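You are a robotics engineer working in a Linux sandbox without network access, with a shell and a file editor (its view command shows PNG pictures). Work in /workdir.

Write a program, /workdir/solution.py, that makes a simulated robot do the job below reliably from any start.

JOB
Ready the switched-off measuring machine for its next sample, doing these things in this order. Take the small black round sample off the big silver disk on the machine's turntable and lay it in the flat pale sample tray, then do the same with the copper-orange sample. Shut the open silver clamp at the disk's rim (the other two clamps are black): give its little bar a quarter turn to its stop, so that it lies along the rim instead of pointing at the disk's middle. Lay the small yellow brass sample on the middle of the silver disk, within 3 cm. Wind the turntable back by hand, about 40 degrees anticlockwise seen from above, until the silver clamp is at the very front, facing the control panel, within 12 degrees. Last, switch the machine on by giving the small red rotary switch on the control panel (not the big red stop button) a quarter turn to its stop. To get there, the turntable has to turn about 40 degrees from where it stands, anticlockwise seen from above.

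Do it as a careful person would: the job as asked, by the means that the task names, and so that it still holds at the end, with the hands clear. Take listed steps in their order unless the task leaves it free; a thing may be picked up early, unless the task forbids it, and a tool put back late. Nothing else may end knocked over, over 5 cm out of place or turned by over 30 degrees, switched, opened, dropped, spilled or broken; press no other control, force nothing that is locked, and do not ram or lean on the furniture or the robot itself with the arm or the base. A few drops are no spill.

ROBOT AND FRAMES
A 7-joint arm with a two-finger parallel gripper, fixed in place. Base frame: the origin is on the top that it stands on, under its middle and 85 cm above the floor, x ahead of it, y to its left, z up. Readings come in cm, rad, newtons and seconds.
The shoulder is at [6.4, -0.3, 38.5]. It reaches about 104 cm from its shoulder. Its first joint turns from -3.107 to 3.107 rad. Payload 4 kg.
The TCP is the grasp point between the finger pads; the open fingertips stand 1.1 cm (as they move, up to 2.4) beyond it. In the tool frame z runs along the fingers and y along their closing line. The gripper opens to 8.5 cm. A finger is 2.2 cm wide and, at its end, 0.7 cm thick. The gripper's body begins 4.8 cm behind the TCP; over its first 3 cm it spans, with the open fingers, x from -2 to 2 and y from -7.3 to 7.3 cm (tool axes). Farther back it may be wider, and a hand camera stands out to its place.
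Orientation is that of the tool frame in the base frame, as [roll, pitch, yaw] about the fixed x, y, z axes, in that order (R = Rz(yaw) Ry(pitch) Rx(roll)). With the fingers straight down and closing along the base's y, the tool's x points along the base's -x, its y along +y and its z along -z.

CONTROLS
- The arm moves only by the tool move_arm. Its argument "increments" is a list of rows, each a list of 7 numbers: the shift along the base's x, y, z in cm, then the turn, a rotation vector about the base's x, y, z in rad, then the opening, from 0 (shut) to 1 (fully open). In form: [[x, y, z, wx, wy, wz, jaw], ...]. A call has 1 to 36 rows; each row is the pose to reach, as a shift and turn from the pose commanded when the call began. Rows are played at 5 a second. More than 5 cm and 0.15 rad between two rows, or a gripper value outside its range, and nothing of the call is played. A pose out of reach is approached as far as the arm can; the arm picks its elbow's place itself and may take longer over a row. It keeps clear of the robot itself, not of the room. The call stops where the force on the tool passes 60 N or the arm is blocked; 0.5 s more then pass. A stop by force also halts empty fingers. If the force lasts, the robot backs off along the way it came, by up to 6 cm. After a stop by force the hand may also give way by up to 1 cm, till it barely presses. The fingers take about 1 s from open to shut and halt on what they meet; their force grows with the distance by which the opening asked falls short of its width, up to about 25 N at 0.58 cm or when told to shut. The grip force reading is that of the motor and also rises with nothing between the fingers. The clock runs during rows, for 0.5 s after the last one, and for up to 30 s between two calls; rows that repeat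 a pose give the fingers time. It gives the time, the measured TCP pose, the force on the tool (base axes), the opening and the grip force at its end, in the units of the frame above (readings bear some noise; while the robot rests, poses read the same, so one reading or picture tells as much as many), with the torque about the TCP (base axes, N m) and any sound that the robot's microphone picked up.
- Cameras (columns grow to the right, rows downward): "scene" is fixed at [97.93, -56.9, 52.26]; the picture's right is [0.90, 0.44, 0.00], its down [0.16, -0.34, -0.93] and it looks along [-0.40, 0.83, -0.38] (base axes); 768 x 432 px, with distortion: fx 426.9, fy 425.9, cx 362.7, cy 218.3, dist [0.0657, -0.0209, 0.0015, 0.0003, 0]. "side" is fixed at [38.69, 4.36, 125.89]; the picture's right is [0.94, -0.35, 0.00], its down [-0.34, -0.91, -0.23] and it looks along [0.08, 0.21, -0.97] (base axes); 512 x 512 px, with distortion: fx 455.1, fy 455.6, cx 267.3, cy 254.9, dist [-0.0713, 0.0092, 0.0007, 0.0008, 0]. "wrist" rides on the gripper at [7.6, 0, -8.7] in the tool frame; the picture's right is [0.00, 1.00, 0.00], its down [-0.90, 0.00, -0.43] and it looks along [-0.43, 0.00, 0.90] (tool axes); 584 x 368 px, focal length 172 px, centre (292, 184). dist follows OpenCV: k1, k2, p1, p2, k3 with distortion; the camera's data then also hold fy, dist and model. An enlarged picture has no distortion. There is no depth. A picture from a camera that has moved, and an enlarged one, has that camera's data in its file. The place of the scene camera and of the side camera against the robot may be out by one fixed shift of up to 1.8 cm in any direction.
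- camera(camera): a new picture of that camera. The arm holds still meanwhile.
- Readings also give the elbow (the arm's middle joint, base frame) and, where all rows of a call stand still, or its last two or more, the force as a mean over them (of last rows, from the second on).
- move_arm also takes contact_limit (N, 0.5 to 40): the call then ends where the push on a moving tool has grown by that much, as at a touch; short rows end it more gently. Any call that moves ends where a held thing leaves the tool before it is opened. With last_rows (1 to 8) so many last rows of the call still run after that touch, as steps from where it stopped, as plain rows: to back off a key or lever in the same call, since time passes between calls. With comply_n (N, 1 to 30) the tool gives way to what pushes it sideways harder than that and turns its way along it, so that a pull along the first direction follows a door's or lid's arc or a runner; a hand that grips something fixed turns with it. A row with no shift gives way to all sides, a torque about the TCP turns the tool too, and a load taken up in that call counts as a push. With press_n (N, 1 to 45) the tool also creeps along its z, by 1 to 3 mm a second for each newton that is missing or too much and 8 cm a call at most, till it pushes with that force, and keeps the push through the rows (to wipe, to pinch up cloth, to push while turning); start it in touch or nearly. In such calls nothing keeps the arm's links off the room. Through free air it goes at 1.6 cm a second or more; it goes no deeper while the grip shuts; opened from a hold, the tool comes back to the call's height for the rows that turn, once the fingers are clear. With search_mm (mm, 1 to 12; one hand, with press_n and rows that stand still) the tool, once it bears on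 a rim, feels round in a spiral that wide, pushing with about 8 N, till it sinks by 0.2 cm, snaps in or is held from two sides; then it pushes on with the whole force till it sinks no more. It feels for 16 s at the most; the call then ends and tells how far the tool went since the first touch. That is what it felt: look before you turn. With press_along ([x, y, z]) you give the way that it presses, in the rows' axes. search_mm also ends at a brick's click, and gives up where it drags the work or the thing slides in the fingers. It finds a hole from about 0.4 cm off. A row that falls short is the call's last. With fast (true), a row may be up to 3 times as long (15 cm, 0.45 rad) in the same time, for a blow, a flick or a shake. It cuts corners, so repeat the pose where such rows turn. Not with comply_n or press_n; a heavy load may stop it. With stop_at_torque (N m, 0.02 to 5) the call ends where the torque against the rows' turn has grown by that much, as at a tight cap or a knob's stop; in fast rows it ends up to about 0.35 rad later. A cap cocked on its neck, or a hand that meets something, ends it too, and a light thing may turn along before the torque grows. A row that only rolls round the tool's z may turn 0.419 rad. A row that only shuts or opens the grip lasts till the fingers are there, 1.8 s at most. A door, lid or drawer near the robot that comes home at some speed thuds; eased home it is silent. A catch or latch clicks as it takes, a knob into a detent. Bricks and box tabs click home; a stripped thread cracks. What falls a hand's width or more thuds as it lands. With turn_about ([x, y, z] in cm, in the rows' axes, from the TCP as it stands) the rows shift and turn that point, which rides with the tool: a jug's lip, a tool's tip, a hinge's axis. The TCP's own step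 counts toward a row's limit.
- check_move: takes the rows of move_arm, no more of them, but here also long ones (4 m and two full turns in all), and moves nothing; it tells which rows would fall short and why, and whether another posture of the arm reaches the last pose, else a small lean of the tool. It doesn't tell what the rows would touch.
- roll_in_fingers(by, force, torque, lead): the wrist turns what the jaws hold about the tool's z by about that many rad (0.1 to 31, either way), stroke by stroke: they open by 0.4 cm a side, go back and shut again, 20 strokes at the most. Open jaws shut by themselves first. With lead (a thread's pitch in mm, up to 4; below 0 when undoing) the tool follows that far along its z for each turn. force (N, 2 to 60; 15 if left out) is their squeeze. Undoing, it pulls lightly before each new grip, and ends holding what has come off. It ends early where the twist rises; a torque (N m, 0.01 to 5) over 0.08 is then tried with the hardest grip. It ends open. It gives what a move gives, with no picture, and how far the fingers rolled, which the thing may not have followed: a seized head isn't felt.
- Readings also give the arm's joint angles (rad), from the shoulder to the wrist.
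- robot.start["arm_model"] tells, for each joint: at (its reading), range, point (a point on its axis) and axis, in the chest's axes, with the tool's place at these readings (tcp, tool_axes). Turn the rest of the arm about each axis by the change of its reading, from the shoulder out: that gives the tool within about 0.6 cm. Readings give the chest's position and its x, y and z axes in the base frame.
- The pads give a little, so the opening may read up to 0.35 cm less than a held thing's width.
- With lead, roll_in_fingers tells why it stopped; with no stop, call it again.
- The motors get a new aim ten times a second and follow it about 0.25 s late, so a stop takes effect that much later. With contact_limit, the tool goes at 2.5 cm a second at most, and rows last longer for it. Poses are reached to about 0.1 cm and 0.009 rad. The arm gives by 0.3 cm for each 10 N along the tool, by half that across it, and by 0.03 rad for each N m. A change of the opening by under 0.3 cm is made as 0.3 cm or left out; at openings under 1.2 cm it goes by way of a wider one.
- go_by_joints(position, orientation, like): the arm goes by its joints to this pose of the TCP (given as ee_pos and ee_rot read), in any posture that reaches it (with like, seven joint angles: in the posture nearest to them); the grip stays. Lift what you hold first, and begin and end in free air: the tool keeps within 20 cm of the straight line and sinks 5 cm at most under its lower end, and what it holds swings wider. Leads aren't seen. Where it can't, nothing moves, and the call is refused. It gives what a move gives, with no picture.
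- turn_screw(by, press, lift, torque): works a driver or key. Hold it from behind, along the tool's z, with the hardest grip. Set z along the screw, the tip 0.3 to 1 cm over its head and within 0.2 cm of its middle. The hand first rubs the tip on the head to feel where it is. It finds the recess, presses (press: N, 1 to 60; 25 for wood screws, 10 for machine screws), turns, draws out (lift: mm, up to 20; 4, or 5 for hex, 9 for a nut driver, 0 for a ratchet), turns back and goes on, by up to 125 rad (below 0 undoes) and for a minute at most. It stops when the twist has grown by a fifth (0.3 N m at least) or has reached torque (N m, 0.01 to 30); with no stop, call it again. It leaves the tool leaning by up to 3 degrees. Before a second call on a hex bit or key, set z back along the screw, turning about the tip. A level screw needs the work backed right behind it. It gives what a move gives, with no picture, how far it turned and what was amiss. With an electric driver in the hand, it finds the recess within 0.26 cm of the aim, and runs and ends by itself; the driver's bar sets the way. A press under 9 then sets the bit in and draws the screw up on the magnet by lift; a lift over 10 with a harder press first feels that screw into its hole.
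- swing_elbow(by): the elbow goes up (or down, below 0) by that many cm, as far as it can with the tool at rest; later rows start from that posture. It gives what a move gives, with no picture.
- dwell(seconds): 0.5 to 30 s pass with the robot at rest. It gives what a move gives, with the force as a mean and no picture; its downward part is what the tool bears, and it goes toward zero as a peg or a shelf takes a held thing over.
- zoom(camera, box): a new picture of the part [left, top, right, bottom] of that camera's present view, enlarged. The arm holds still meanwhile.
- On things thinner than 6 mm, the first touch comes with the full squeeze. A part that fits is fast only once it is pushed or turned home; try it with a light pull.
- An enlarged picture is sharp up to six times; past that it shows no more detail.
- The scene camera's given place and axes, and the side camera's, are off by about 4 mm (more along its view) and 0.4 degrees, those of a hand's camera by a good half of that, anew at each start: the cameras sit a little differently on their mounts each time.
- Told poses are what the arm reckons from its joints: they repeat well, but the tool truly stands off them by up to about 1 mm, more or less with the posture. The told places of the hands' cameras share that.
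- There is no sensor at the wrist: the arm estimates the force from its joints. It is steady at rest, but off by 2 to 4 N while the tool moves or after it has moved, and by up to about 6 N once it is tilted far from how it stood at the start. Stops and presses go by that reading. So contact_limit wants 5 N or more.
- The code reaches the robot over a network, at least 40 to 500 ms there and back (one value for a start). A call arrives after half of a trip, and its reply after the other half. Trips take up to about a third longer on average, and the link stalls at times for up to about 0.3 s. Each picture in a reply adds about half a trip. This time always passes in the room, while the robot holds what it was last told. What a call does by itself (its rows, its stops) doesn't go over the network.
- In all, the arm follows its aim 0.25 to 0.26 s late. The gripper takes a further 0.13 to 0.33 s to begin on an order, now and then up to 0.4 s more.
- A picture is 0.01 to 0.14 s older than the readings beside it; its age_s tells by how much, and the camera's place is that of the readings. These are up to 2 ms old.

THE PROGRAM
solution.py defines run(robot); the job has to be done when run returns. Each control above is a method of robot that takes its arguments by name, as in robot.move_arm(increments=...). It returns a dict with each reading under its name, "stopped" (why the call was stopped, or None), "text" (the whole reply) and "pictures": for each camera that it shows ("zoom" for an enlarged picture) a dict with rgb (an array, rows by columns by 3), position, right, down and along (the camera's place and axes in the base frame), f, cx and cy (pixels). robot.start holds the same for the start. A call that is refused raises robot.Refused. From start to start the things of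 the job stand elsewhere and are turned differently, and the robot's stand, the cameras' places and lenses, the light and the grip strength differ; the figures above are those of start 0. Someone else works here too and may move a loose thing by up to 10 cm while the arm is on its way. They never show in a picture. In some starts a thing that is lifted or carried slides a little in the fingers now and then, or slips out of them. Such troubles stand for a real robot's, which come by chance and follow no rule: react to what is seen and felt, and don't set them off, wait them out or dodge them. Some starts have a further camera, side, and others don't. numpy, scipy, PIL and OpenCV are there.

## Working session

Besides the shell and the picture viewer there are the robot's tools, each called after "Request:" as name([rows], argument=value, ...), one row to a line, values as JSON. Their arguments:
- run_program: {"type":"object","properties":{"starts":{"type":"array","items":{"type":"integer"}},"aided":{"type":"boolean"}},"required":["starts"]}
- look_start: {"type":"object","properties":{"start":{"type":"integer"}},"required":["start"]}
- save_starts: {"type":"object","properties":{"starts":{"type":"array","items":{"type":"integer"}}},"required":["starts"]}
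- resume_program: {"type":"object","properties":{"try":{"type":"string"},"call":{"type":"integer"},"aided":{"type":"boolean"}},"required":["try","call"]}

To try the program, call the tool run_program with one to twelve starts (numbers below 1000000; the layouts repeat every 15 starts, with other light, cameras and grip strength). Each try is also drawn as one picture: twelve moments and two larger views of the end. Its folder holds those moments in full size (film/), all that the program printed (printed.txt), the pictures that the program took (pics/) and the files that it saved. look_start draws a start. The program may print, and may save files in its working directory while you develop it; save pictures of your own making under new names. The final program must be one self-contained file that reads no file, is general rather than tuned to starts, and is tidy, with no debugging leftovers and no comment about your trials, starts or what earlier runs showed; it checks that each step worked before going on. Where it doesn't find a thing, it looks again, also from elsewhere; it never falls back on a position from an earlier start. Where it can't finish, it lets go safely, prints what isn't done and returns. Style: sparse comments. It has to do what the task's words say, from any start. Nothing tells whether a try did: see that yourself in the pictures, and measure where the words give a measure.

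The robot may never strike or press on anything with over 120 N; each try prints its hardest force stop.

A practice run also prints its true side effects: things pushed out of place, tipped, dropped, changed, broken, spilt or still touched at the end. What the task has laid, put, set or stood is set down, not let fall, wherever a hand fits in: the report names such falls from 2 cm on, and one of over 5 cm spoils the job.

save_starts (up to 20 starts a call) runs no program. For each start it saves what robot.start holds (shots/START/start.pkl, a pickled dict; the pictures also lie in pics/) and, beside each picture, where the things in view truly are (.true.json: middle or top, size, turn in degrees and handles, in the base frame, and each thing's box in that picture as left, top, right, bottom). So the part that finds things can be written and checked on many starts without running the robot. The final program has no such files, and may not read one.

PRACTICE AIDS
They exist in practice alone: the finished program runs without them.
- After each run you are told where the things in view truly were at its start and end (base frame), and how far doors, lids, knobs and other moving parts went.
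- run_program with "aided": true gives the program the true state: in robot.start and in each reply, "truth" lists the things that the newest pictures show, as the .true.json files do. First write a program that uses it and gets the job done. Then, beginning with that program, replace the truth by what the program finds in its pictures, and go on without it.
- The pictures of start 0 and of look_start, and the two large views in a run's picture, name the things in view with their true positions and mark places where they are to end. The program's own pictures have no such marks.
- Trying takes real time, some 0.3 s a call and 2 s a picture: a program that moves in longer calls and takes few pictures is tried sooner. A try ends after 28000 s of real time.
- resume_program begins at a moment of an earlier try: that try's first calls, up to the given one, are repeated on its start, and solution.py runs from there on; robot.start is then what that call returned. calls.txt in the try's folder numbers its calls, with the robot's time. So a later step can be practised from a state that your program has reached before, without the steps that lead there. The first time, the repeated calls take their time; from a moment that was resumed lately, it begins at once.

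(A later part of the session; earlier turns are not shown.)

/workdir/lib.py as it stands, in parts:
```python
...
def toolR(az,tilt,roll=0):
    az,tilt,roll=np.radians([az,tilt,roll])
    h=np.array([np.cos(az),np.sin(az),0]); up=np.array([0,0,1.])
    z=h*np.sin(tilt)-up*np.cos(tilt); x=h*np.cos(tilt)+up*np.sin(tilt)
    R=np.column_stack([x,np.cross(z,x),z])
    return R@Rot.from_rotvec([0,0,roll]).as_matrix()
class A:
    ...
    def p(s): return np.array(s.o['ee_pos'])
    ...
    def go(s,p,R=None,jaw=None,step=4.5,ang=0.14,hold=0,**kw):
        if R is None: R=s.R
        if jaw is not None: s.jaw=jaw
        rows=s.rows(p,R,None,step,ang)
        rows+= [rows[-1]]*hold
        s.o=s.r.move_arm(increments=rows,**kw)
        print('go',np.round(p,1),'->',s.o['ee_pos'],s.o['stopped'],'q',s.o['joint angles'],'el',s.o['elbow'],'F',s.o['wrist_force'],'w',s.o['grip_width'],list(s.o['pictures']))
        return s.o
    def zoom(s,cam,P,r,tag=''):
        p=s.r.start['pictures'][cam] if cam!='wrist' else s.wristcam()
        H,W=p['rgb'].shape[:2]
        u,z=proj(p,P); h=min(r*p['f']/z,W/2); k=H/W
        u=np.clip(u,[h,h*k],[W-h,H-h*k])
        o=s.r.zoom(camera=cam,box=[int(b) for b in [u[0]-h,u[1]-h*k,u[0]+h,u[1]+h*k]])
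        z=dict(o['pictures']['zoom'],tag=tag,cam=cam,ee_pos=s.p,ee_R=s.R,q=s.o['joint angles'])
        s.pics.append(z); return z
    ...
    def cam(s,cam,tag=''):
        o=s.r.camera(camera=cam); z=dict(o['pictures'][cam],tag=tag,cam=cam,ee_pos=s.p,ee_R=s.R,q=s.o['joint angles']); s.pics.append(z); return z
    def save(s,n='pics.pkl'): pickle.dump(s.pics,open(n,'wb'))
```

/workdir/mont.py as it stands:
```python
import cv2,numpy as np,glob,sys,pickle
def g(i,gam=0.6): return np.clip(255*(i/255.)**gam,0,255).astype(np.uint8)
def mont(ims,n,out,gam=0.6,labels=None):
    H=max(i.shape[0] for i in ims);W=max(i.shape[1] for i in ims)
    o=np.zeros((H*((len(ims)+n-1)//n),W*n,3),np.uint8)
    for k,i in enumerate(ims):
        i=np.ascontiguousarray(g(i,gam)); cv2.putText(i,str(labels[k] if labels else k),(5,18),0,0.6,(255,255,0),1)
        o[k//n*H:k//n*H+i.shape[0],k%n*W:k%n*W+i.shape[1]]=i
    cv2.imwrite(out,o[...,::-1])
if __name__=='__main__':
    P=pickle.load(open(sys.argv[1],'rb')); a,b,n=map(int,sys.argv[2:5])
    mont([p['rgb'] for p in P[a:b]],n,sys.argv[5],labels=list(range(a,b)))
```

View /workdir/tmp/a.png

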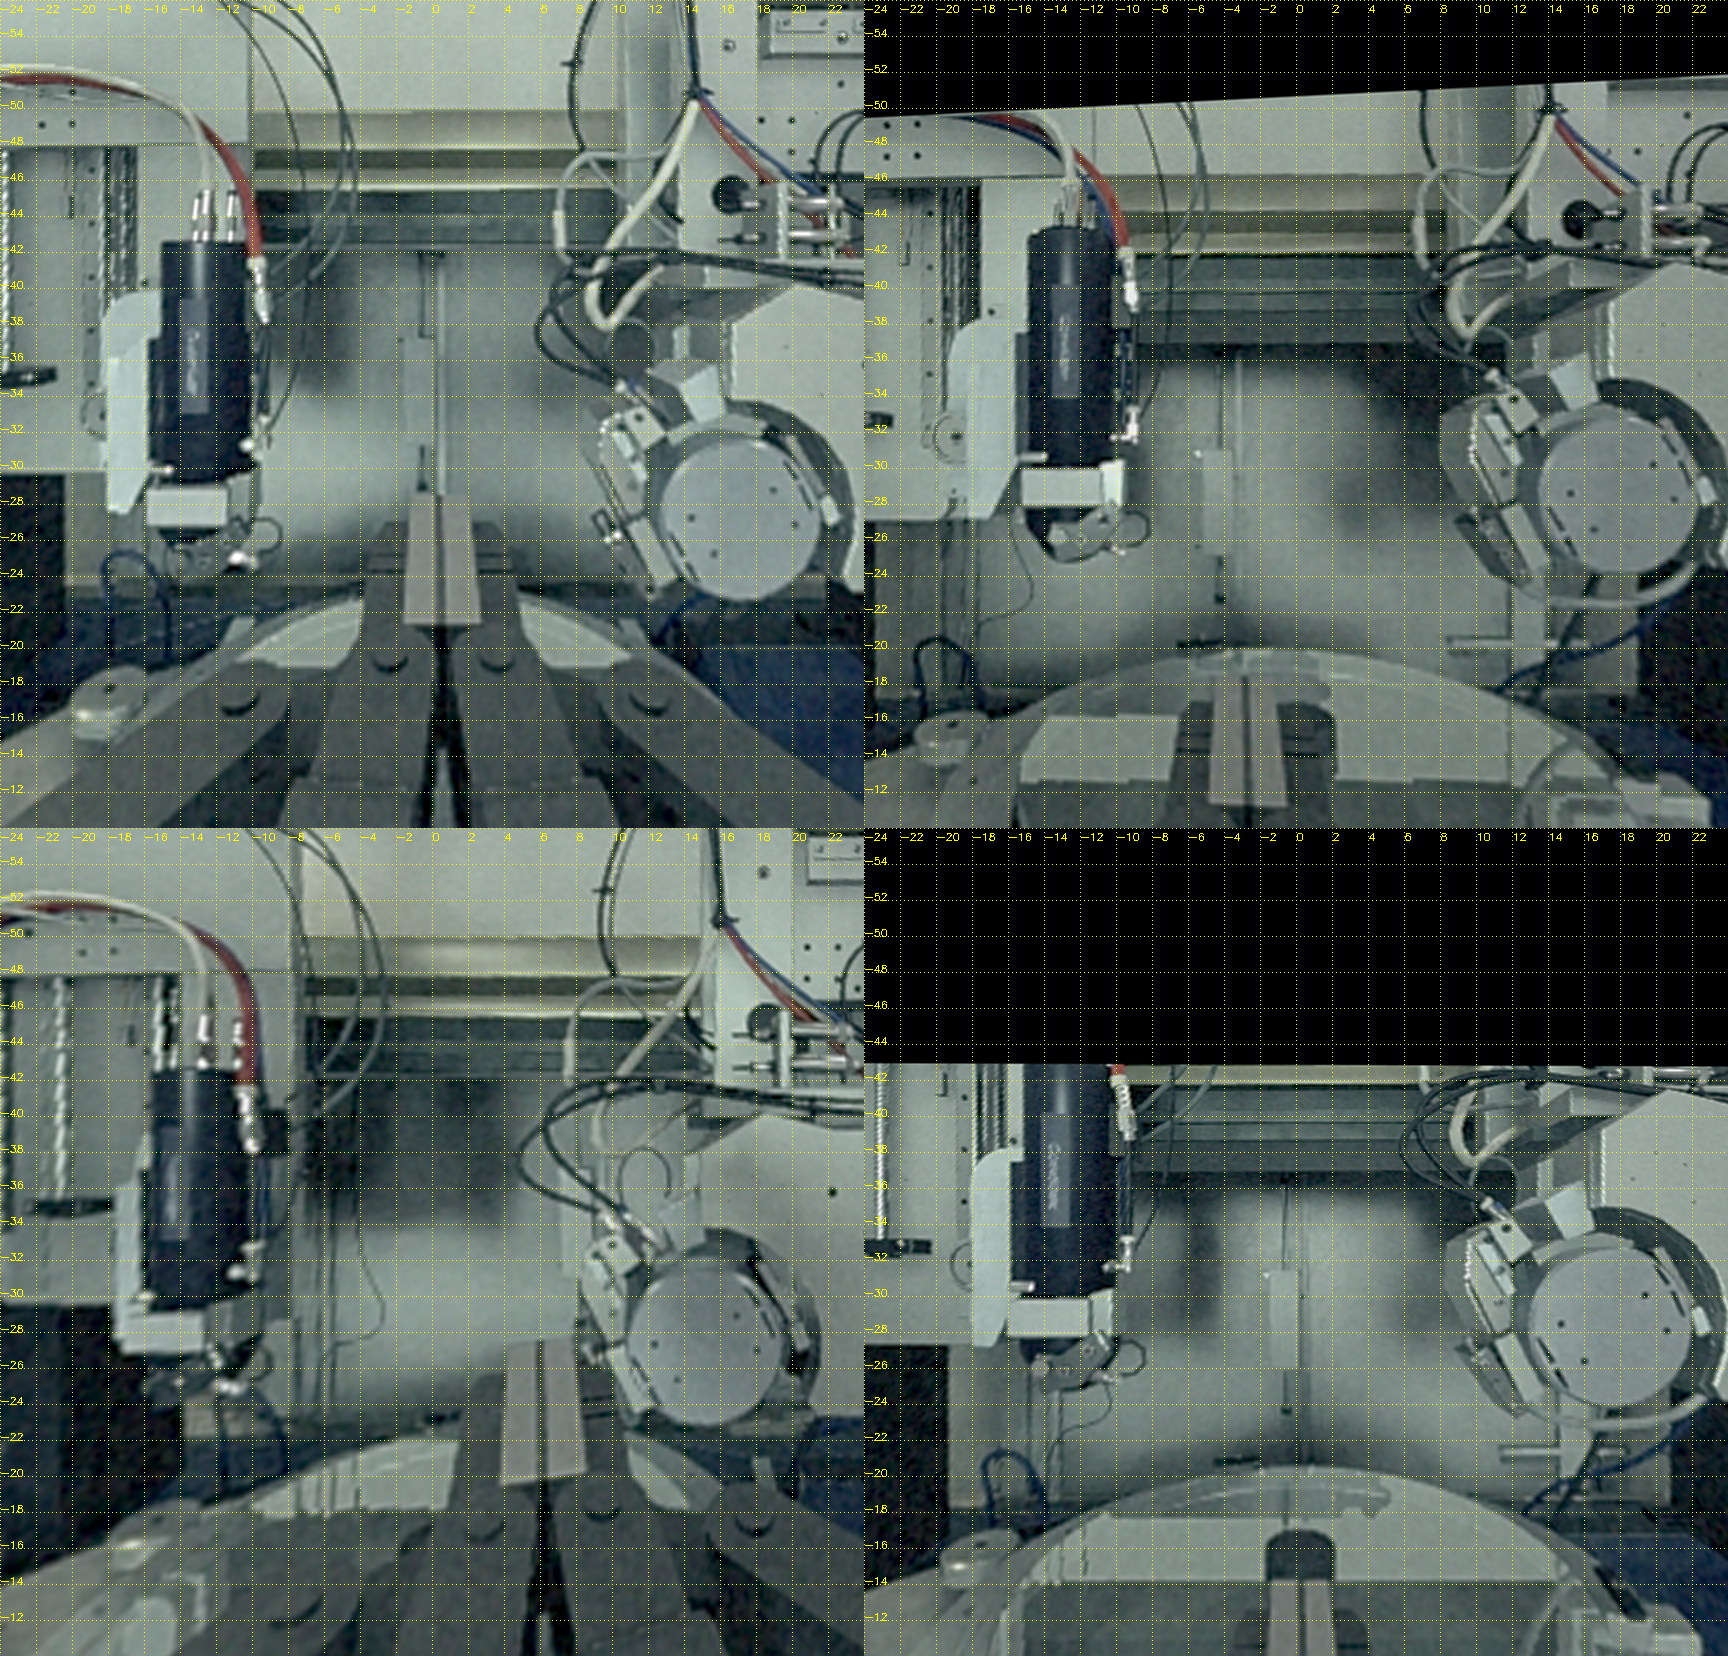

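```bash
cd /workdir; cat > kin.py <<'E'
import numpy as np, pickle
from scipy.spatial.transform import Rotation as Rot
class Kin:
    def __init__(s,start):
        m=start['arm_model']; c=np.array(start['chest position'])
        s.q0=np.array(m['at']); s.lim=np.array(m['range']); s.pt=np.array(m['point'])+c; s.ax=np.array(m['axis']); s.ax/=np.linalg.norm(s.ax,axis=1)[:,None]
        s.tcp=np.array(m['tcp'])+c; s.R0=np.array(m['tool_axes']).T
    def fk(s,q):
        R=np.eye(3); t=np.zeros(3); P=[];Ax=[]
        for i in range(7):
            P.append(R@s.pt[i]+t); Ax.append(R@s.ax[i])
            a=s.ax[i]; th=q[i]-s.q0[i]; K=np.array([[0,-a[2],a[1]],[a[2],0,-a[0]],[-a[1],a[0],0]])
            Ri=np.eye(3)+np.sin(th)*K+(1-np.cos(th))*K@K
            t=R@(s.pt[i]-Ri@s.pt[i])+t; R=R@Ri
        return R@s.tcp+t,R@s.R0,np.array(P),np.array(Ax)
    def ik(s,q,p,R,W=np.ones(7),n=30):
        q=np.array(q,float)
        for _ in range(n):
            pp,RR,P,Ax=s.fk(q)
            e=np.r_[(p-pp)/100,Rot.from_matrix(R@RR.T).as_rotvec()]
            if np.abs(e).max()<1e-4: break
            J=np.vstack([np.cross(Ax,pp-P).T/100,Ax.T])
            dq=W*(J.T@np.linalg.solve((J*W)@J.T+1e-5*np.eye(6),e))
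            q=np.clip(q+dq*min(1,.3/np.abs(dq).max()),*s.lim.T)
        return q,np.abs(e).max()
E
cat > t3.py <<'E'
from kin import *
from lib import toolR
import re
st=pickle.load(open('shots/0/start.pkl','rb')); K=Kin(st)
np.set_printoptions(precision=2,suppress=True,linewidth=200)
print(K.fk(np.zeros(7)))
Q=[st['joint angles']]+[eval(re.search(r' q (\[.*?\])',l).group(1)) for l in open('runs/003_start0/printed.txt') if l.startswith('go')]
for a,b in zip(Q,Q[1:]):
    p0,R0,_,_=K.fk(a);p1,R1,P1,_=K.fk(b)
    w=Rot.from_matrix(R1@R0.T).as_rotvec(); q=a
    for t in np.linspace(0,1,30): q,e=K.ik(q,p0+t*(p1-p0),Rot.from_rotvec(w*t).as_matrix()@R0)
    print(np.array(b),q-b,K.fk(q)[2][3]-P1[3],p1)
E
python3 t3.py
```

```text
(array([  6.  ,   0.12, 142.95]), array([[-1., -0., -0.],
       [ 0., -1., -0.],
       [-0., -0.,  1.]]), array([[  6.  ,   0.  ,  25.65],
       [  6.  ,  -0.54,  38.48],
       [  6.  ,  -1.17,  59.52],
       [  6.  ,  -0.54,  80.56],
       [  5.99,   0.1 , 101.4 ],
       [  6.  ,   0.11, 112.  ],
       [  6.  ,   0.13, 128.74]]), array([[ 0.,  0.,  1.],
       [ 0.,  1.,  0.],
       [ 0.,  0., -1.],
       [ 0.,  1.,  0.],
       [ 0.,  0., -1.],
       [ 0.,  1.,  0.],
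       [ 0.,  0., -1.]]))
[ 0.36  0.34  0.52  1.5  -0.17  1.35  1.92] [ 0.01  0.    0.01  0.   -0.    0.    0.  ] [ 0.01  0.1  -0.02] [49.95  0.12 40.04]
[ 0.12  0.7   0.38  1.39 -0.27  1.1   2.4 ] [ 0.  0.  0.  0. -0.  0.  0.] [ 0.01  0.06 -0.01] [60.   -5.18 25.06]
[ 0.31  0.77  0.75  1.4  -0.54  1.18  1.11] [ 0.  0.  0.  0. -0.  0.  0.] [ 0.02  0.08 -0.04] [60.01 -5.   24.93]
[ 0.46  0.9   1.12  1.42 -0.82  1.32 -0.27] [-0.   -0.01 -0.01 -0.    0.01 -0.01 -0.01] [-0.1  -0.22  0.23] [60.03 -4.98 24.97]
[ 0.46  0.91  1.12  1.41 -0.81  1.33 -0.27] [ 0.  0.  0.  0. -0.  0.  0.] [ 0.01  0.02 -0.02] [60.   -5.05 25.  ]
[ 0.46  0.9   1.11  1.42 -0.82  1.32 -0.27] [ 0.  0.  0.  0. -0.  0.  0.] [ 0.01  0.02 -0.02] [60.03 -4.93 25.03]
[ 0.74  0.45  0.77  1.57 -0.32  1.25  1.14] [ 0.  0.  0.  0. -0.  0.  0.] [-0.    0.01 -0.  ] [50.05 10.   35.06]
[ 0.34  0.46  0.34  2.1  -1.37  1.24  2.49] [ 0.02  0.    0.02  0.   -0.    0.01  0.  ] [-0.01  0.29 -0.04] [41.75 29.95 34.95]
[ 0.39  1.02  0.26  2.11 -1.85  1.95  3.05] [-0.05 -0.01 -0.07 -0.    0.02 -0.06  0.  ] [ 0.46 -1.82  0.32] [41.87 37.96 34.92]
[ 0.48  1.03  0.37  2.16 -1.9   2.05  3.06] [-0. -0. -0. -0.  0. -0. -0.] [ 0.03 -0.09  0.03] [40.95 37.94 34.96]
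[ 0.48  1.03  0.36  2.16 -1.9   2.05  3.06] [-0.   -0.   -0.   -0.    0.   -0.   -0.01] [ 0.01 -0.05  0.01] [40.76 38.02 35.12]
[ 0.16  1.15  0.07  1.4  -1.59  1.85  2.54] [ 0.16  0.02  0.29  0.01 -0.19  0.19 -0.03] [-0.88  5.98 -1.06] [53.73 36.05 34.94]
[ 0.11  1.46 -0.01  0.47 -1.52  1.9   1.92] [ 0.02 -0.    0.08  0.   -0.07  0.02  0.  ] [-0.07  0.63  0.03] [63.86 35.95 34.96]
[ 0.01  1.34 -0.24  1.48 -1.46  1.55  2.78] [ 0.13 -0.02  0.21  0.01 -0.14  0.17  0.01] [-0.51  5.17  0.82] [51.74 38.03 25.18]
[-0.71  2.2  -1.3   2.17 -0.85  0.02  3.08] [ 1.24 -0.83  1.61  0.06 -1.11  2.02 -0.03] [10.55 43.48 32.7 ] [36.74 37.91 24.96]
[-0.55  1.86 -1.29  2.01 -0.74  0.13  2.69] [ 0.01 -0.03  0.03  0.   -0.2   0.03  0.19] [0.47 0.13 1.25] [41.69 40.06 23.94]
[-0.63  1.22 -1.61  2.06 -1.08  0.19  2.33] [ 0.    0.01 -0.01 -0.    0.03 -0.01 -0.02] [ 0.11 -0.05 -0.31] [41.79 37.86 50.01]
[-0.46  1.4  -2.01  2.53 -0.57 -0.79  1.71] [ 0.08  0.12 -0.12 -0.   -0.15 -0.13  0.19] [ 2.08  2.77 -5.06] [32.46 36.69 50.01]
[-0.39  1.32 -1.46  1.21 -0.27  1.03  1.58] [ 0.01 -0.09  0.17  0.   -0.2   0.05  0.13] [-0.8   1.01  3.52] [56.85 35.96 49.87]
```

```bash
cd /workdir; cat >> lib.py <<'E'
def best_posture(K,p,R,q_now,rng=np.random.default_rng(0)):
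    best=None
    for k in range(24):
        az=np.arctan2(p[1],p[0]-6)
        q=np.array([az,0.6,0,1.5,0,1.0,0.5])+rng.normal(size=7)*[.5,.2,.6,.2,.9,.4,1.0]
        q,e=K.ik(np.clip(q,*K.lim.T),p,R,n=60)
        if e>1e-3: continue
        m=np.minimum(q-K.lim[:,0],K.lim[:,1]-q).min()
        sc=K.fk(q)[2][3][2]/30+3*min(m,.5)-.1*np.abs(q-q_now).sum()
        if best is None or sc>best[0]: best=(sc,q)
    return None if best is None else best[1]
def jgo(a,K,p,R):
    q=best_posture(K,np.array(p,float),R,np.array(a.o['joint angles']))
    if q is None: print('no ik',p); return False
    try: a.o=a.r.go_by_joints(position=[float(x) for x in p],orientation=[float(x) for x in Rot.from_matrix(R).as_euler('xyz')],like=[float(x) for x in q])
    except a.r.Refused as e: print('refused',e); return False
    print('jgo',np.round(p,1),a.o['ee_pos'],a.o['stopped'],np.round(q,2),a.o['joint angles'],a.o['clock']); return True
E
cat > body.py <<'E'
def run(robot):
    a=A(robot); K=Kin(robot.start)
    T={t['name']:t for t in robot.start['truth']}
    c=np.array(T['turntable']['centre'])*[1,1,0]
    def z(box,tag):
        o=robot.zoom(camera='wrist',box=box); a.pics.append(dict(o['pictures']['zoom'],tag=tag,ee_pos=a.p,ee_R=a.R))
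    for x,y,zz,az,t in [(0,-26,30,90,90),(0,-26,48,90,90),(-16,-22,32,50,95),(12,-22,32,120,85),(-16,-22,50,50,85),(12,-22,50,120,80),(0,-26,35,70,35),(45,-55,30,20,60),(-15,-30,32,130,70)]:
        R=toolR(az,t)
        if not jgo(a,K,c+[x,y,zz],R): continue
        z([116,0,468,222],'L')
        a.go(a.p+3*R[:,1],R)
        z([116,0,468,222],'R')
    jgo(a,K,c+[0,-28,35],toolR(80,20))
    cl=np.array(T['front disk clamp']['centre'])
    a.go(cl+[-2,-3,8],toolR(47.5,10)); a.cam('wrist'); a.zoom('wrist',cl,7,'clamp')
    a.go(cl+[-3,-3,8],toolR(47.5,50)); a.zoom('wrist',cl,7,'clamp')
    a.go(cl+[0,-2,8],toolR(120,30)); a.zoom('wrist',cl,7,'clamp')
    a.go(c+[0,-10,28],toolR(90,30)); a.cam('wrist'); a.zoom('wrist',c+[0,0,15],30,'disk')
    a.go(c+[0,-28,30],toolR(90,20))
    a.go(c+[0,-42,22],toolR(90,10)); a.cam('wrist');a.zoom('wrist',c+[-3,-38,3],28,'panel')
    sw=np.array(T['mains switch']['centre'])
    a.go(sw+[0,-4,9],toolR(90,0)); a.zoom('wrist',sw,7,'switch')
    a.go(sw+[0,-4,9],toolR(90,0)); a.zoom('scene',sw,7,'switch')
    a.save()
E
cat lib.py kin.py body.py > solution.py
```

```text
(no output)
```

Request:
run_program(starts=[0], aided=true)

```text
start 0: the program ran to its end; ended at 72 s after 47 calls; force stops 0; side effects: none; picture: runs/004_start0/film.png
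truly, at the start (base frame, cm): graphite sample middle [41.8, 60.0, 15.5], turned 0.0 degrees; sample tray middle [77.8, 8.1, 0.5], turned 94.0 degrees; copper sample middle [37.3, 48.7, 15.3], turned 80.0 degrees; front disk clamp middle [30.9, 48.1, 15.2], turned to 90.0 degrees (shut 0.0, open 90.0); brass sample middle [93.5, 0.8, 0.6], turned -24.0 degrees; middle of the circular disk top [41.8, 60.0, 14.8], turned -40.0 degrees; turntable middle [41.8, 60.0, 11.2], turned to -40.0 degrees (shut 0.0, open 360.0); mains switch middle [19.5, 25.7, 4.0], turned to 0.0 degrees (shut 0.0, open 90.0); black trigger lead middle [25.5, 63.0, 59.9]; arm head middle [22.0, 65.3, 44.2], slid to 0.0 (shut 0.0, open 7.2); grey probe lead middle [24.9, 64.1, 63.9]; black sensor lead middle [50.0, 58.0, 38.5]; grey shutter lead middle [24.8, 65.4, 63.2]; black filter lead middle [50.6, 59.2, 39.1]; second belt pulley middle [19.4, 49.8, 11.3], turned to 358.1 degrees (shut 0.0, open 360.0); blue air hose middle [-1.4, 49.7, 19.7]
truly, at the end (base frame, cm): graphite sample middle [41.8, 60.0, 15.5], turned 0.0 degrees; sample tray middle [77.8, 8.1, 0.5], turned 94.0 degrees; copper sample middle [37.3, 48.7, 15.3], turned 80.0 degrees; front disk clamp middle [30.9, 48.1, 15.2], turned to 90.0 degrees (shut 0.0, open 90.0); brass sample middle [93.5, 0.8, 0.6], turned -24.0 degrees; middle of the circular disk top [41.8, 60.0, 14.8], turned -40.0 degrees; turntable middle [41.8, 60.0, 11.2], turned to -40.0 degrees (shut 0.0, open 360.0); mains switch middle [19.5, 25.7, 4.0], turned to 0.0 degrees (shut 0.0, open 90.0); axis dial middle [19.2, 18.7, 4.0], turned to 0.0 degrees (shut 0.0, open 120.0); speed dial middle [28.8, 18.7, 4.0], turned to 60.0 degrees (shut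 0.0, open 120.0); jog left key middle [35.0, 17.2, 3.5], slid to -0.0 (shut 0.0, open 0.2); jog up key middle [38.6, 19.3, 3.5], slid to -0.0 (shut 0.0, open 0.2); jog down key middle [38.6, 15.4, 3.5], slid to -0.0 (shut 0.0, open 0.2); jog right key middle [42.2, 17.2, 3.5], slid to -0.0 (shut 0.0, open 0.2); microfibre cloth middle [-2.2, 21.4, 0.3], its own corners [[-9.2, 14.9, 0.3], [3.8, 14.6, 0.5], [4.6, 27.5, 0.3], [-8.4, 27.8, 0.3]], 100% lying open; second belt pulley middle [19.4, 49.8, 11.3], turned to 358.1 degrees (shut 0.0, open 360.0)
truly, parts that move: front disk clamp turns from 0 (shut) to 90 (open) degrees: 90 at the start, 90 to 90 on the way, 90 at the end; turntable turns from 0 (shut) to 360 (open) degrees: -40 at the start, -40 to -40 on the way, -40 at the end; mains switch turns from 0 (shut) to 90 (open) degrees: 0 at the start, 0 to 0 on the way, 0 at the end; arm head slides from 0 (shut) to 72 (open) mm: 0 at the start, 0 to 0 on the way, 0 at the end; second belt pulley turns from 0 (shut) to 360 (open) degrees: 358.1 at the start, 358.1 to 358.1 on the way, 358.1 at the end; sensor drum turns from 0 (shut) to 10 (open) degrees: 0 at the start, 0 to 0 on the way, 0 at the end; jog up key slides from 0 (shut) to 2 (open) mm: -0 at the start, -0 to -0 on the way, -0 at the end; jog right key slides from 0 (shut) to 2 (open) mm: -0 at the start, -0 to -0 on the way, -0 at the end
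0.668, 1.548, 1.7] 34.4
go [56.4 39.5 50. ] -> [56.39, 39.51, 49.98] None q [-0.023, 1.131, -0.836, 0.691, -0.653, 1.611, 1.644] el [43.8, -1.59, 56.79] F [-4.8, 3.7, -5.3] w 8.52 []
jgo [41.8 34.  35. ] [41.79, 33.98, 35.01] None [ 0.05  0.28 -0.59  1.98 -0.45  0.46  1.  ] [0.058, 0.279, -0.571, 1.984, -0.476, 0.466, 1.028] 39.5
go [44.6 33.  35. ] -> [44.63, 32.97, 35.0] None q [0.019, 0.325, -0.559, 1.923, -0.459, 0.51, 1.065] el [19.09, -0.4, 78.49] F [0.2, 1.7, -1.9] w 8.52 []
jgo [86.8  5.  30. ] [86.87, 4.83, 29.92] None [-0.44  0.99 -0.72  1.4  -0.38 -0.07  1.05] [-0.449, 0.997, -0.717, 1.398, -0.358, -0.07, 1.026] 43.0
go [87.9  2.  29.9] -> [87.81, 2.15, 29.97] None q [-0.482, 1.018, -0.723, 1.346, -0.333, -0.012, 1.035] el [37.21, -17.1, 60.89] F [-0.8, -1.3, -2.1] w 8.52 []
jgo [26.8 30.  32. ] [26.77, 29.96, 32.03] None [-0.23  0.8  -0.62  1.99 -0.75  1.15  2.48] [-0.227, 0.796, -0.613, 1.995, -0.75, 1.152, 2.487] 50.0
go [29.1 31.9 32. ] -> [29.05, 31.99, 32.03] None q [-0.176, 0.827, -0.611, 1.901, -0.749, 1.169, 2.431] el [36.21, -6.01, 67.19] F [-2.8, 3.5, -4.0] w 8.52 []
jgo [41.8 32.  35. ] [41.79, 32.06, 35.02] None [ 0.16  0.35 -0.54  1.74 -0.08  0.84  0.79] [0.175, 0.349, -0.517, 1.74, -0.096, 0.841, 0.808] 56.6
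go [28.9 45.1 23.2] -> [28.89, 45.1, 23.24] None q [1.346, 0.555, 0.316, 1.752, -0.182, 0.696, -0.133] el [11.49, 21.71, 74.09] F [-1.0, -1.0, -0.1] w 8.52 []
go [27.9 45.1 23.2] -> [27.89, 44.99, 23.16] None q [1.782, 0.62, 0.578, 2.414, -0.22, -0.585, -0.36] el [1.52, 24.3, 72.51] F [0.0, 0.4, -2.1] w 8.52 []
go [30.9 46.1 23.2] -> [30.94, 46.16, 23.24] None q [0.099, 1.105, -1.346, 1.728, 0.876, 0.826, 0.508] el [43.19, 2.71, 57.9] F [-2.9, 1.6, -1.5] w 8.52 []
go [41.8 50.  28. ] -> [41.78, 49.97, 27.96] None q [0.155, 0.956, -1.199, 1.55, 0.852, 0.763, 0.122] el [39.8, 4.31, 63.2] F [-1.1, 1.5, -1.1] w 8.52 []
go [41.8 32.  30. ] -> [41.82, 32.01, 30.0] None q [-0.237, 0.813, -1.347, 1.773, 0.731, 0.93, 0.29] el [34.98, -8.11, 67.91] F [-0.8, 1.2, -0.6] w 8.52 []
go [41.8 18.  22. ] -> [41.8, 18.0, 21.97] None q [-0.431, 0.838, -1.253, 1.979, 0.869, 0.913, 0.353] el [33.61, -13.81, 67.09] F [-0.2, -0.8, 0.2] w 8.52 []
go [19.5 21.7 13. ] -> [19.48, 21.73, 13.01] None q [0.478, 0.66, -0.735, 2.454, 1.225, 0.456, -0.716] el [28.9, 11.1, 72.0] F [0.7, 1.3, -1.3] w 8.52 []
go [19.5 21.7 13. ] -> [19.48, 21.7, 13.0] None q [0.475, 0.661, -0.737, 2.454, 1.225, 0.456, -0.714] el [29.0, 11.11, 72.01] F [0.5, 1.1, -1.4] w 8.52 []
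```

```bash
cd /workdir; head -14 runs/004_start0/printed.txt; python3 mont.py runs/004_start0/pics.pkl 18 28 3 tmp/a.png; python3 - <<'E'
import pickle
from mont import *
P=pickle.load(open('runs/004_start0/pics.pkl','rb'))
print(len(P))
mont([p['rgb'] for p in P[0:18:2]],3,'tmp/b.png')
E
```

```text
jgo [41.8 34.  30. ] [41.81, 33.95, 29.95] None [-0.1   1.02 -0.25  2.12  1.54 -1.36 -0.01] [-0.124, 1.028, -0.278, 2.122, 1.545, -1.335, -0.002] 9.8
go [44.8 34.  30. ] -> [44.79, 34.06, 29.96] None q [-0.122, 1.033, -0.278, 2.012, 1.581, -1.335, -0.112] el [41.7, -4.9, 60.21] F [-3.8, 2.9, -6.0] w 8.52 []
jgo [41.8 34.  48. ] [41.83, 33.98, 47.97] None [-0.55  0.72 -0.92  2.1   1.66 -0.98 -0.52] [-0.546, 0.717, -0.916, 2.096, 1.66, -0.983, -0.52] 13.2
go [44.8 34.  48. ] -> [44.81, 34.0, 47.97] None q [-0.515, 0.756, -0.888, 1.991, 1.73, -0.995, -0.604] el [30.4, -14.7, 69.39] F [-3.2, 3.0, -6.6] w 8.52 []
no ik [25.8 38.  32. ]
jgo [53.8 38.  32. ] [53.83, 38.03, 31.99] None [ 0.12  1.21 -0.13  1.02  1.95 -1.73 -0.9 ] [0.126, 1.21, -0.122, 1.014, 1.946, -1.733, -0.894] 17.9
go [56.4 39.5 32. ] -> [56.52, 39.43, 31.94] None q [0.147, 1.279, -0.124, 0.833, 1.925, -1.758, -1.004] el [45.91, 5.39, 50.69] F [-4.9, 2.9, -4.9] w 8.52 []
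no ik [25.8 38.  50. ]
jgo [53.8 38.  50. ] [53.84, 38.02, 49.95] None [-0.1   1.06 -0.84  0.89 -0.68  1.55  1.71] [-0.099, 1.068, -0.852, 0.878, -0.668, 1.548, 1.7] 34.4
go [56.4 39.5 50. ] -> [56.39, 39.51, 49.98] None q [-0.023, 1.131, -0.836, 0.691, -0.653, 1.611, 1.644] el [43.8, -1.59, 56.79] F [-4.8, 3.7, -5.3] w 8.52 []
jgo [41.8 34.  35. ] [41.79, 33.98, 35.01] None [ 0.05  0.28 -0.59  1.98 -0.45  0.46  1.  ] [0.058, 0.279, -0.571, 1.984, -0.476, 0.466, 1.028] 39.5
go [44.6 33.  35. ] -> [44.63, 32.97, 35.0] None q [0.019, 0.325, -0.559, 1.923, -0.459, 0.51, 1.065] el [19.09, -0.4, 78.49] F [0.2, 1.7, -1.9] w 8.52 []
24
```

View /workdir/tmp/a.png

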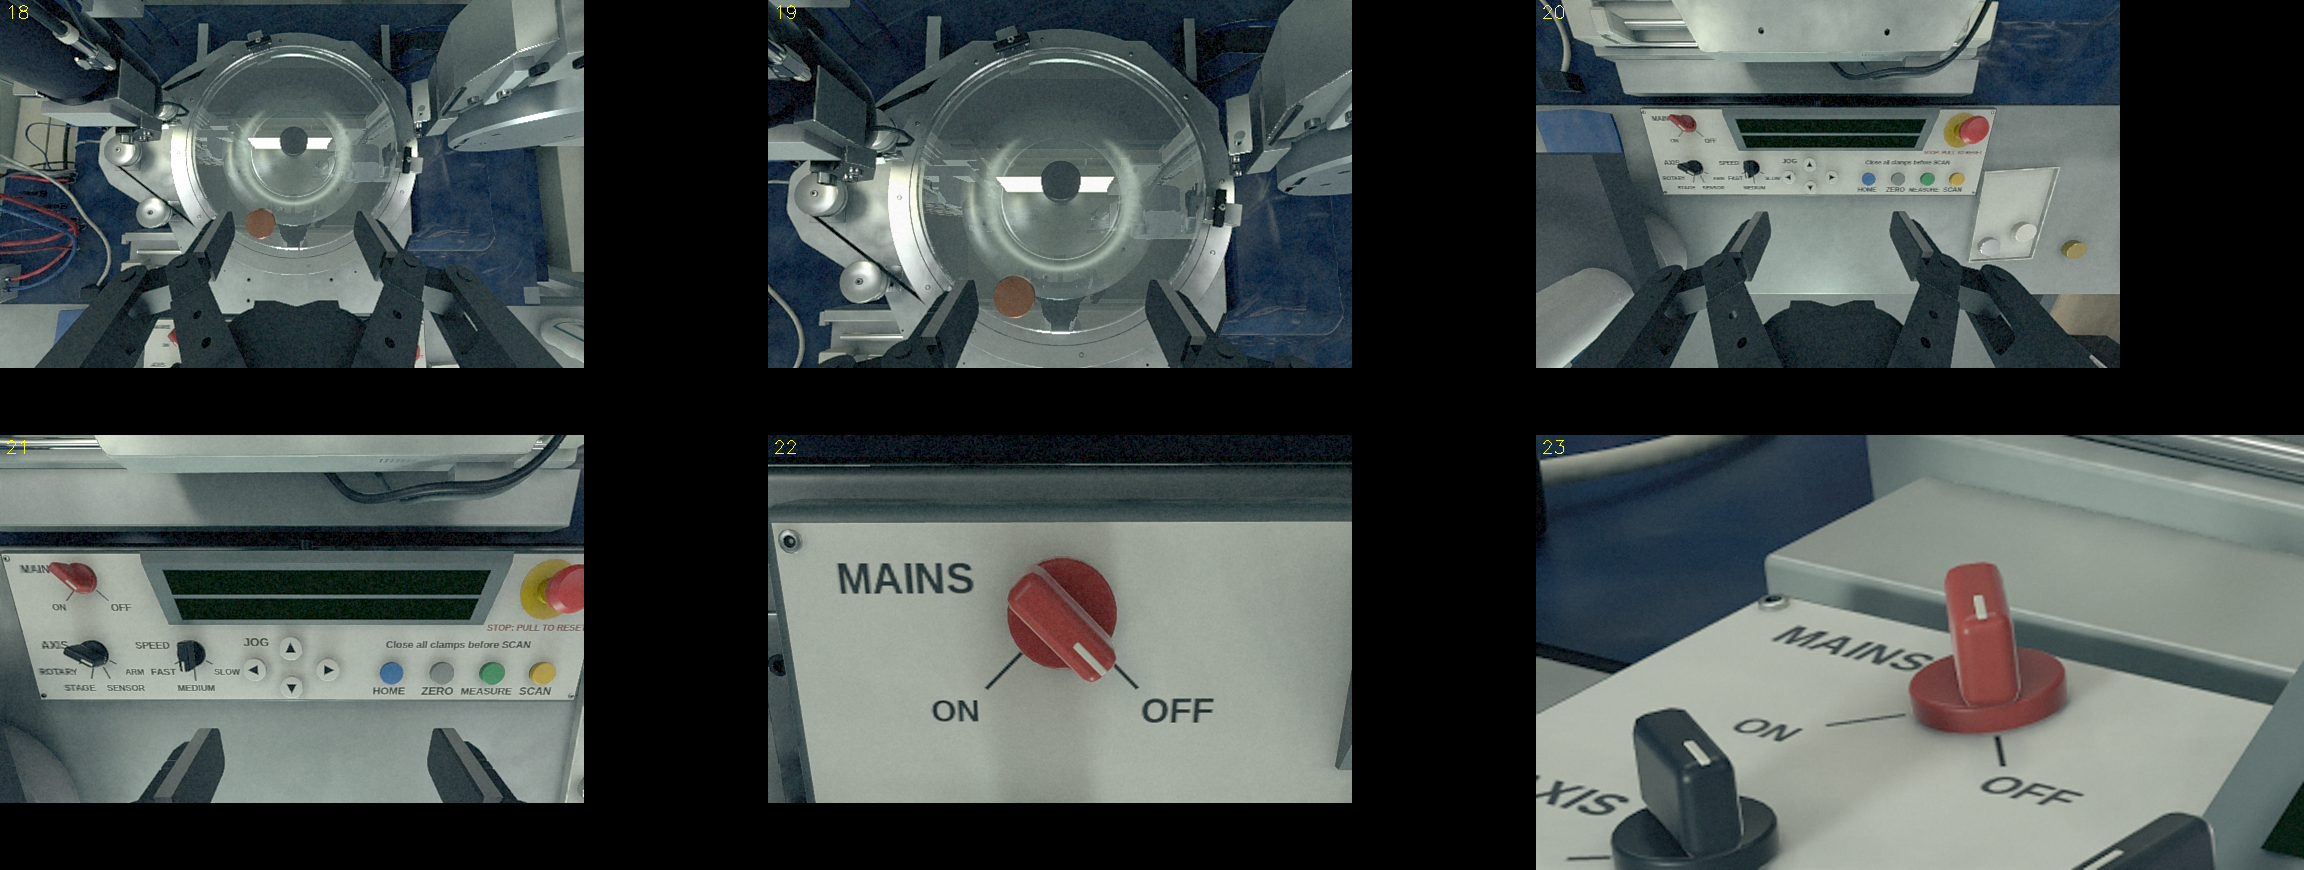

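View /workdir/tmp/b.png

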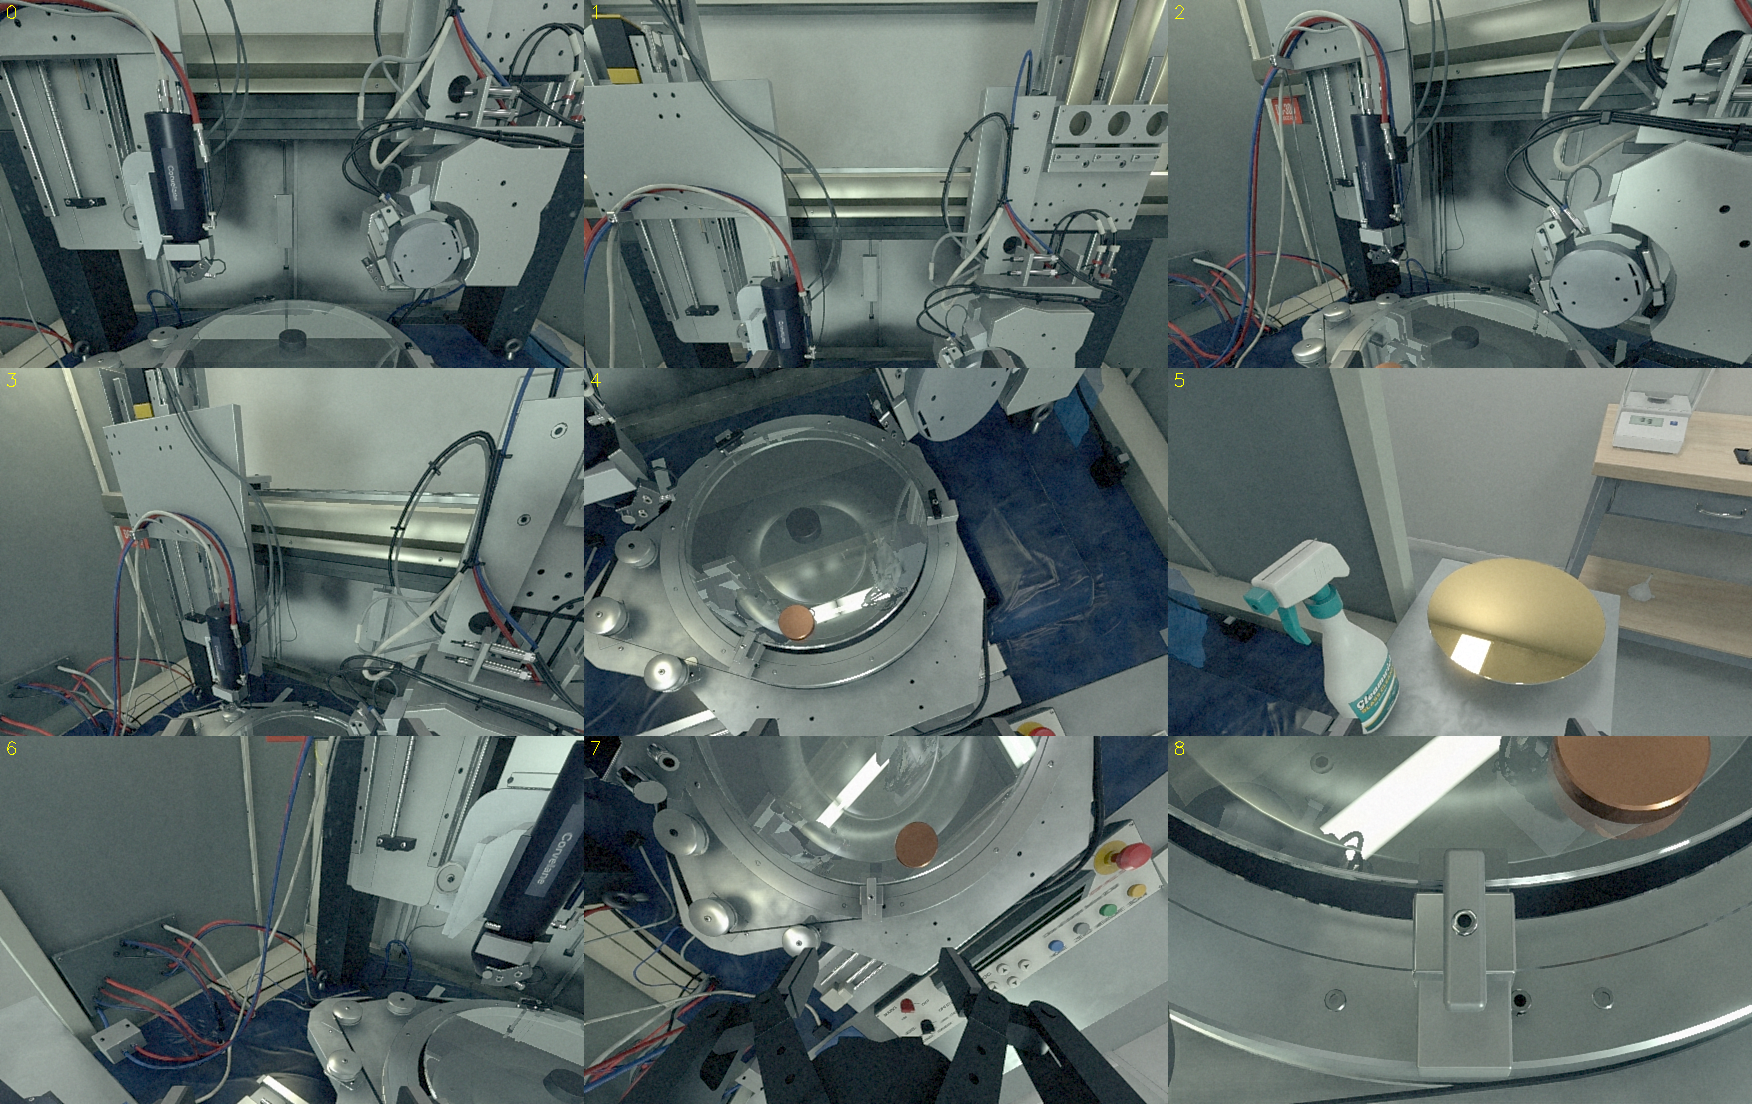

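```bash
cd /workdir; cat > t4.py <<'E'
import pickle,numpy as np,cv2
from mont import *
P=pickle.load(open('runs/004_start0/pics.pkl','rb'))
c=np.array([41.8,60,0])
pts=[];col=[]
for k in range(0,14,2):
    L,R=P[k],P[k+1]
    b=R['position']-L['position']; B=np.linalg.norm(b); ex=b/B
    ez=L['along']-ex*(L['along']@ex); ez/=np.linalg.norm(ez); ey=np.cross(ez,ex)
    f,cx,cy=L['f'],L['cx'],L['cy']
    u,v=np.meshgrid(np.arange(-96,584)+.5,np.arange(368)+.5)
    D=((u-cx)/f)[...,None]*ex+((v-cy)/f)[...,None]*ey+ez
    def rm(p):
        z=D@p['along']; return cv2.remap(g(p['rgb']),(p['cx']+p['f']*(D@p['right'])/z-.5).astype('f4'),(p['cy']+p['f']*(D@p['down'])/z-.5).astype('f4'),cv2.INTER_LINEAR)
    l,r=rm(L),rm(R)
    sg=cv2.StereoSGBM_create(0,96,5,P1=600,P2=3000,disp12MaxDiff=1,uniquenessRatio=12,speckleWindowSize=120,speckleRange=1,mode=cv2.STEREO_SGBM_MODE_HH)
    d=sg.compute(l,r)/16.
    gr=cv2.GaussianBlur(np.abs(cv2.Sobel(cv2.GaussianBlur(l.mean(2),(0,0),1),cv2.CV_64F,1,0)),(0,0),1)
    ok=(d>8)&(gr>10)&(l.sum(2)>0)&(u>d+3)
    X=L['position']+D[ok]*(f*B/d[ok])[:,None]-c
    far=f*B/d[ok]<60
    pts.append(X[far]); col.append(l[ok][far])
pts=np.vstack(pts);col=np.vstack(col)
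np.savez('tmp/cloud.npz',p=pts,c=col)
def view(m,ax,ay,xr,yr,s=14,order=None):
    im=np.full((int((yr[1]-yr[0])*s),int((xr[1]-xr[0])*s),3),(255,235,215),np.uint8)
    p=pts[m];cc=col[m]
    x=((p[:,ax]-xr[0])*s).astype(int);y=((yr[1]-p[:,ay])*s).astype(int)
    ok=(x>=0)&(x<im.shape[1]-1)&(y>=0)&(y<im.shape[0]-1)
    for dx in(0,1):
        for dy in (0,1): im[y[ok]+dy,x[ok]+dx]=cc[ok]
    for a in range(xr[0],xr[1]):
        if a%5==0: X=int((a-xr[0])*s); im[::3,X]=(255,0,0); cv2.putText(im,str(a),(X,12),0,.4,(255,0,0))
    for a in range(yr[0]+1,yr[1]):
        if a%5==0: Y=int((yr[1]-a)*s); im[Y,::3]=(255,0,0); cv2.putText(im,str(a),(0,Y),0,.4,(255,0,0))
    return im
if __name__=='__main__':
    z=pts[:,2];x=pts[:,0]
    mont([view((z>20)&(z<28),0,1,(-35,35),(-15,25),12),view((z>28)&(z<35),0,1,(-35,35),(-15,25),12),view((z>35)&(z<46),0,1,(-35,35),(-15,25),12),view((z>46)&(z<70),0,1,(-35,35),(-15,25),12),
      view((x>-20)&(x<-2),1,2,(-20,50),(15,55),12),view((x>2)&(x<20),1,2,(-20,50),(15,55),12)],2,'tmp/a.png',1,['z20-28','z28-35','z35-46','z46-70','left yz','right yz'])
E
python3 t4.py
```

```text
(no output)
```

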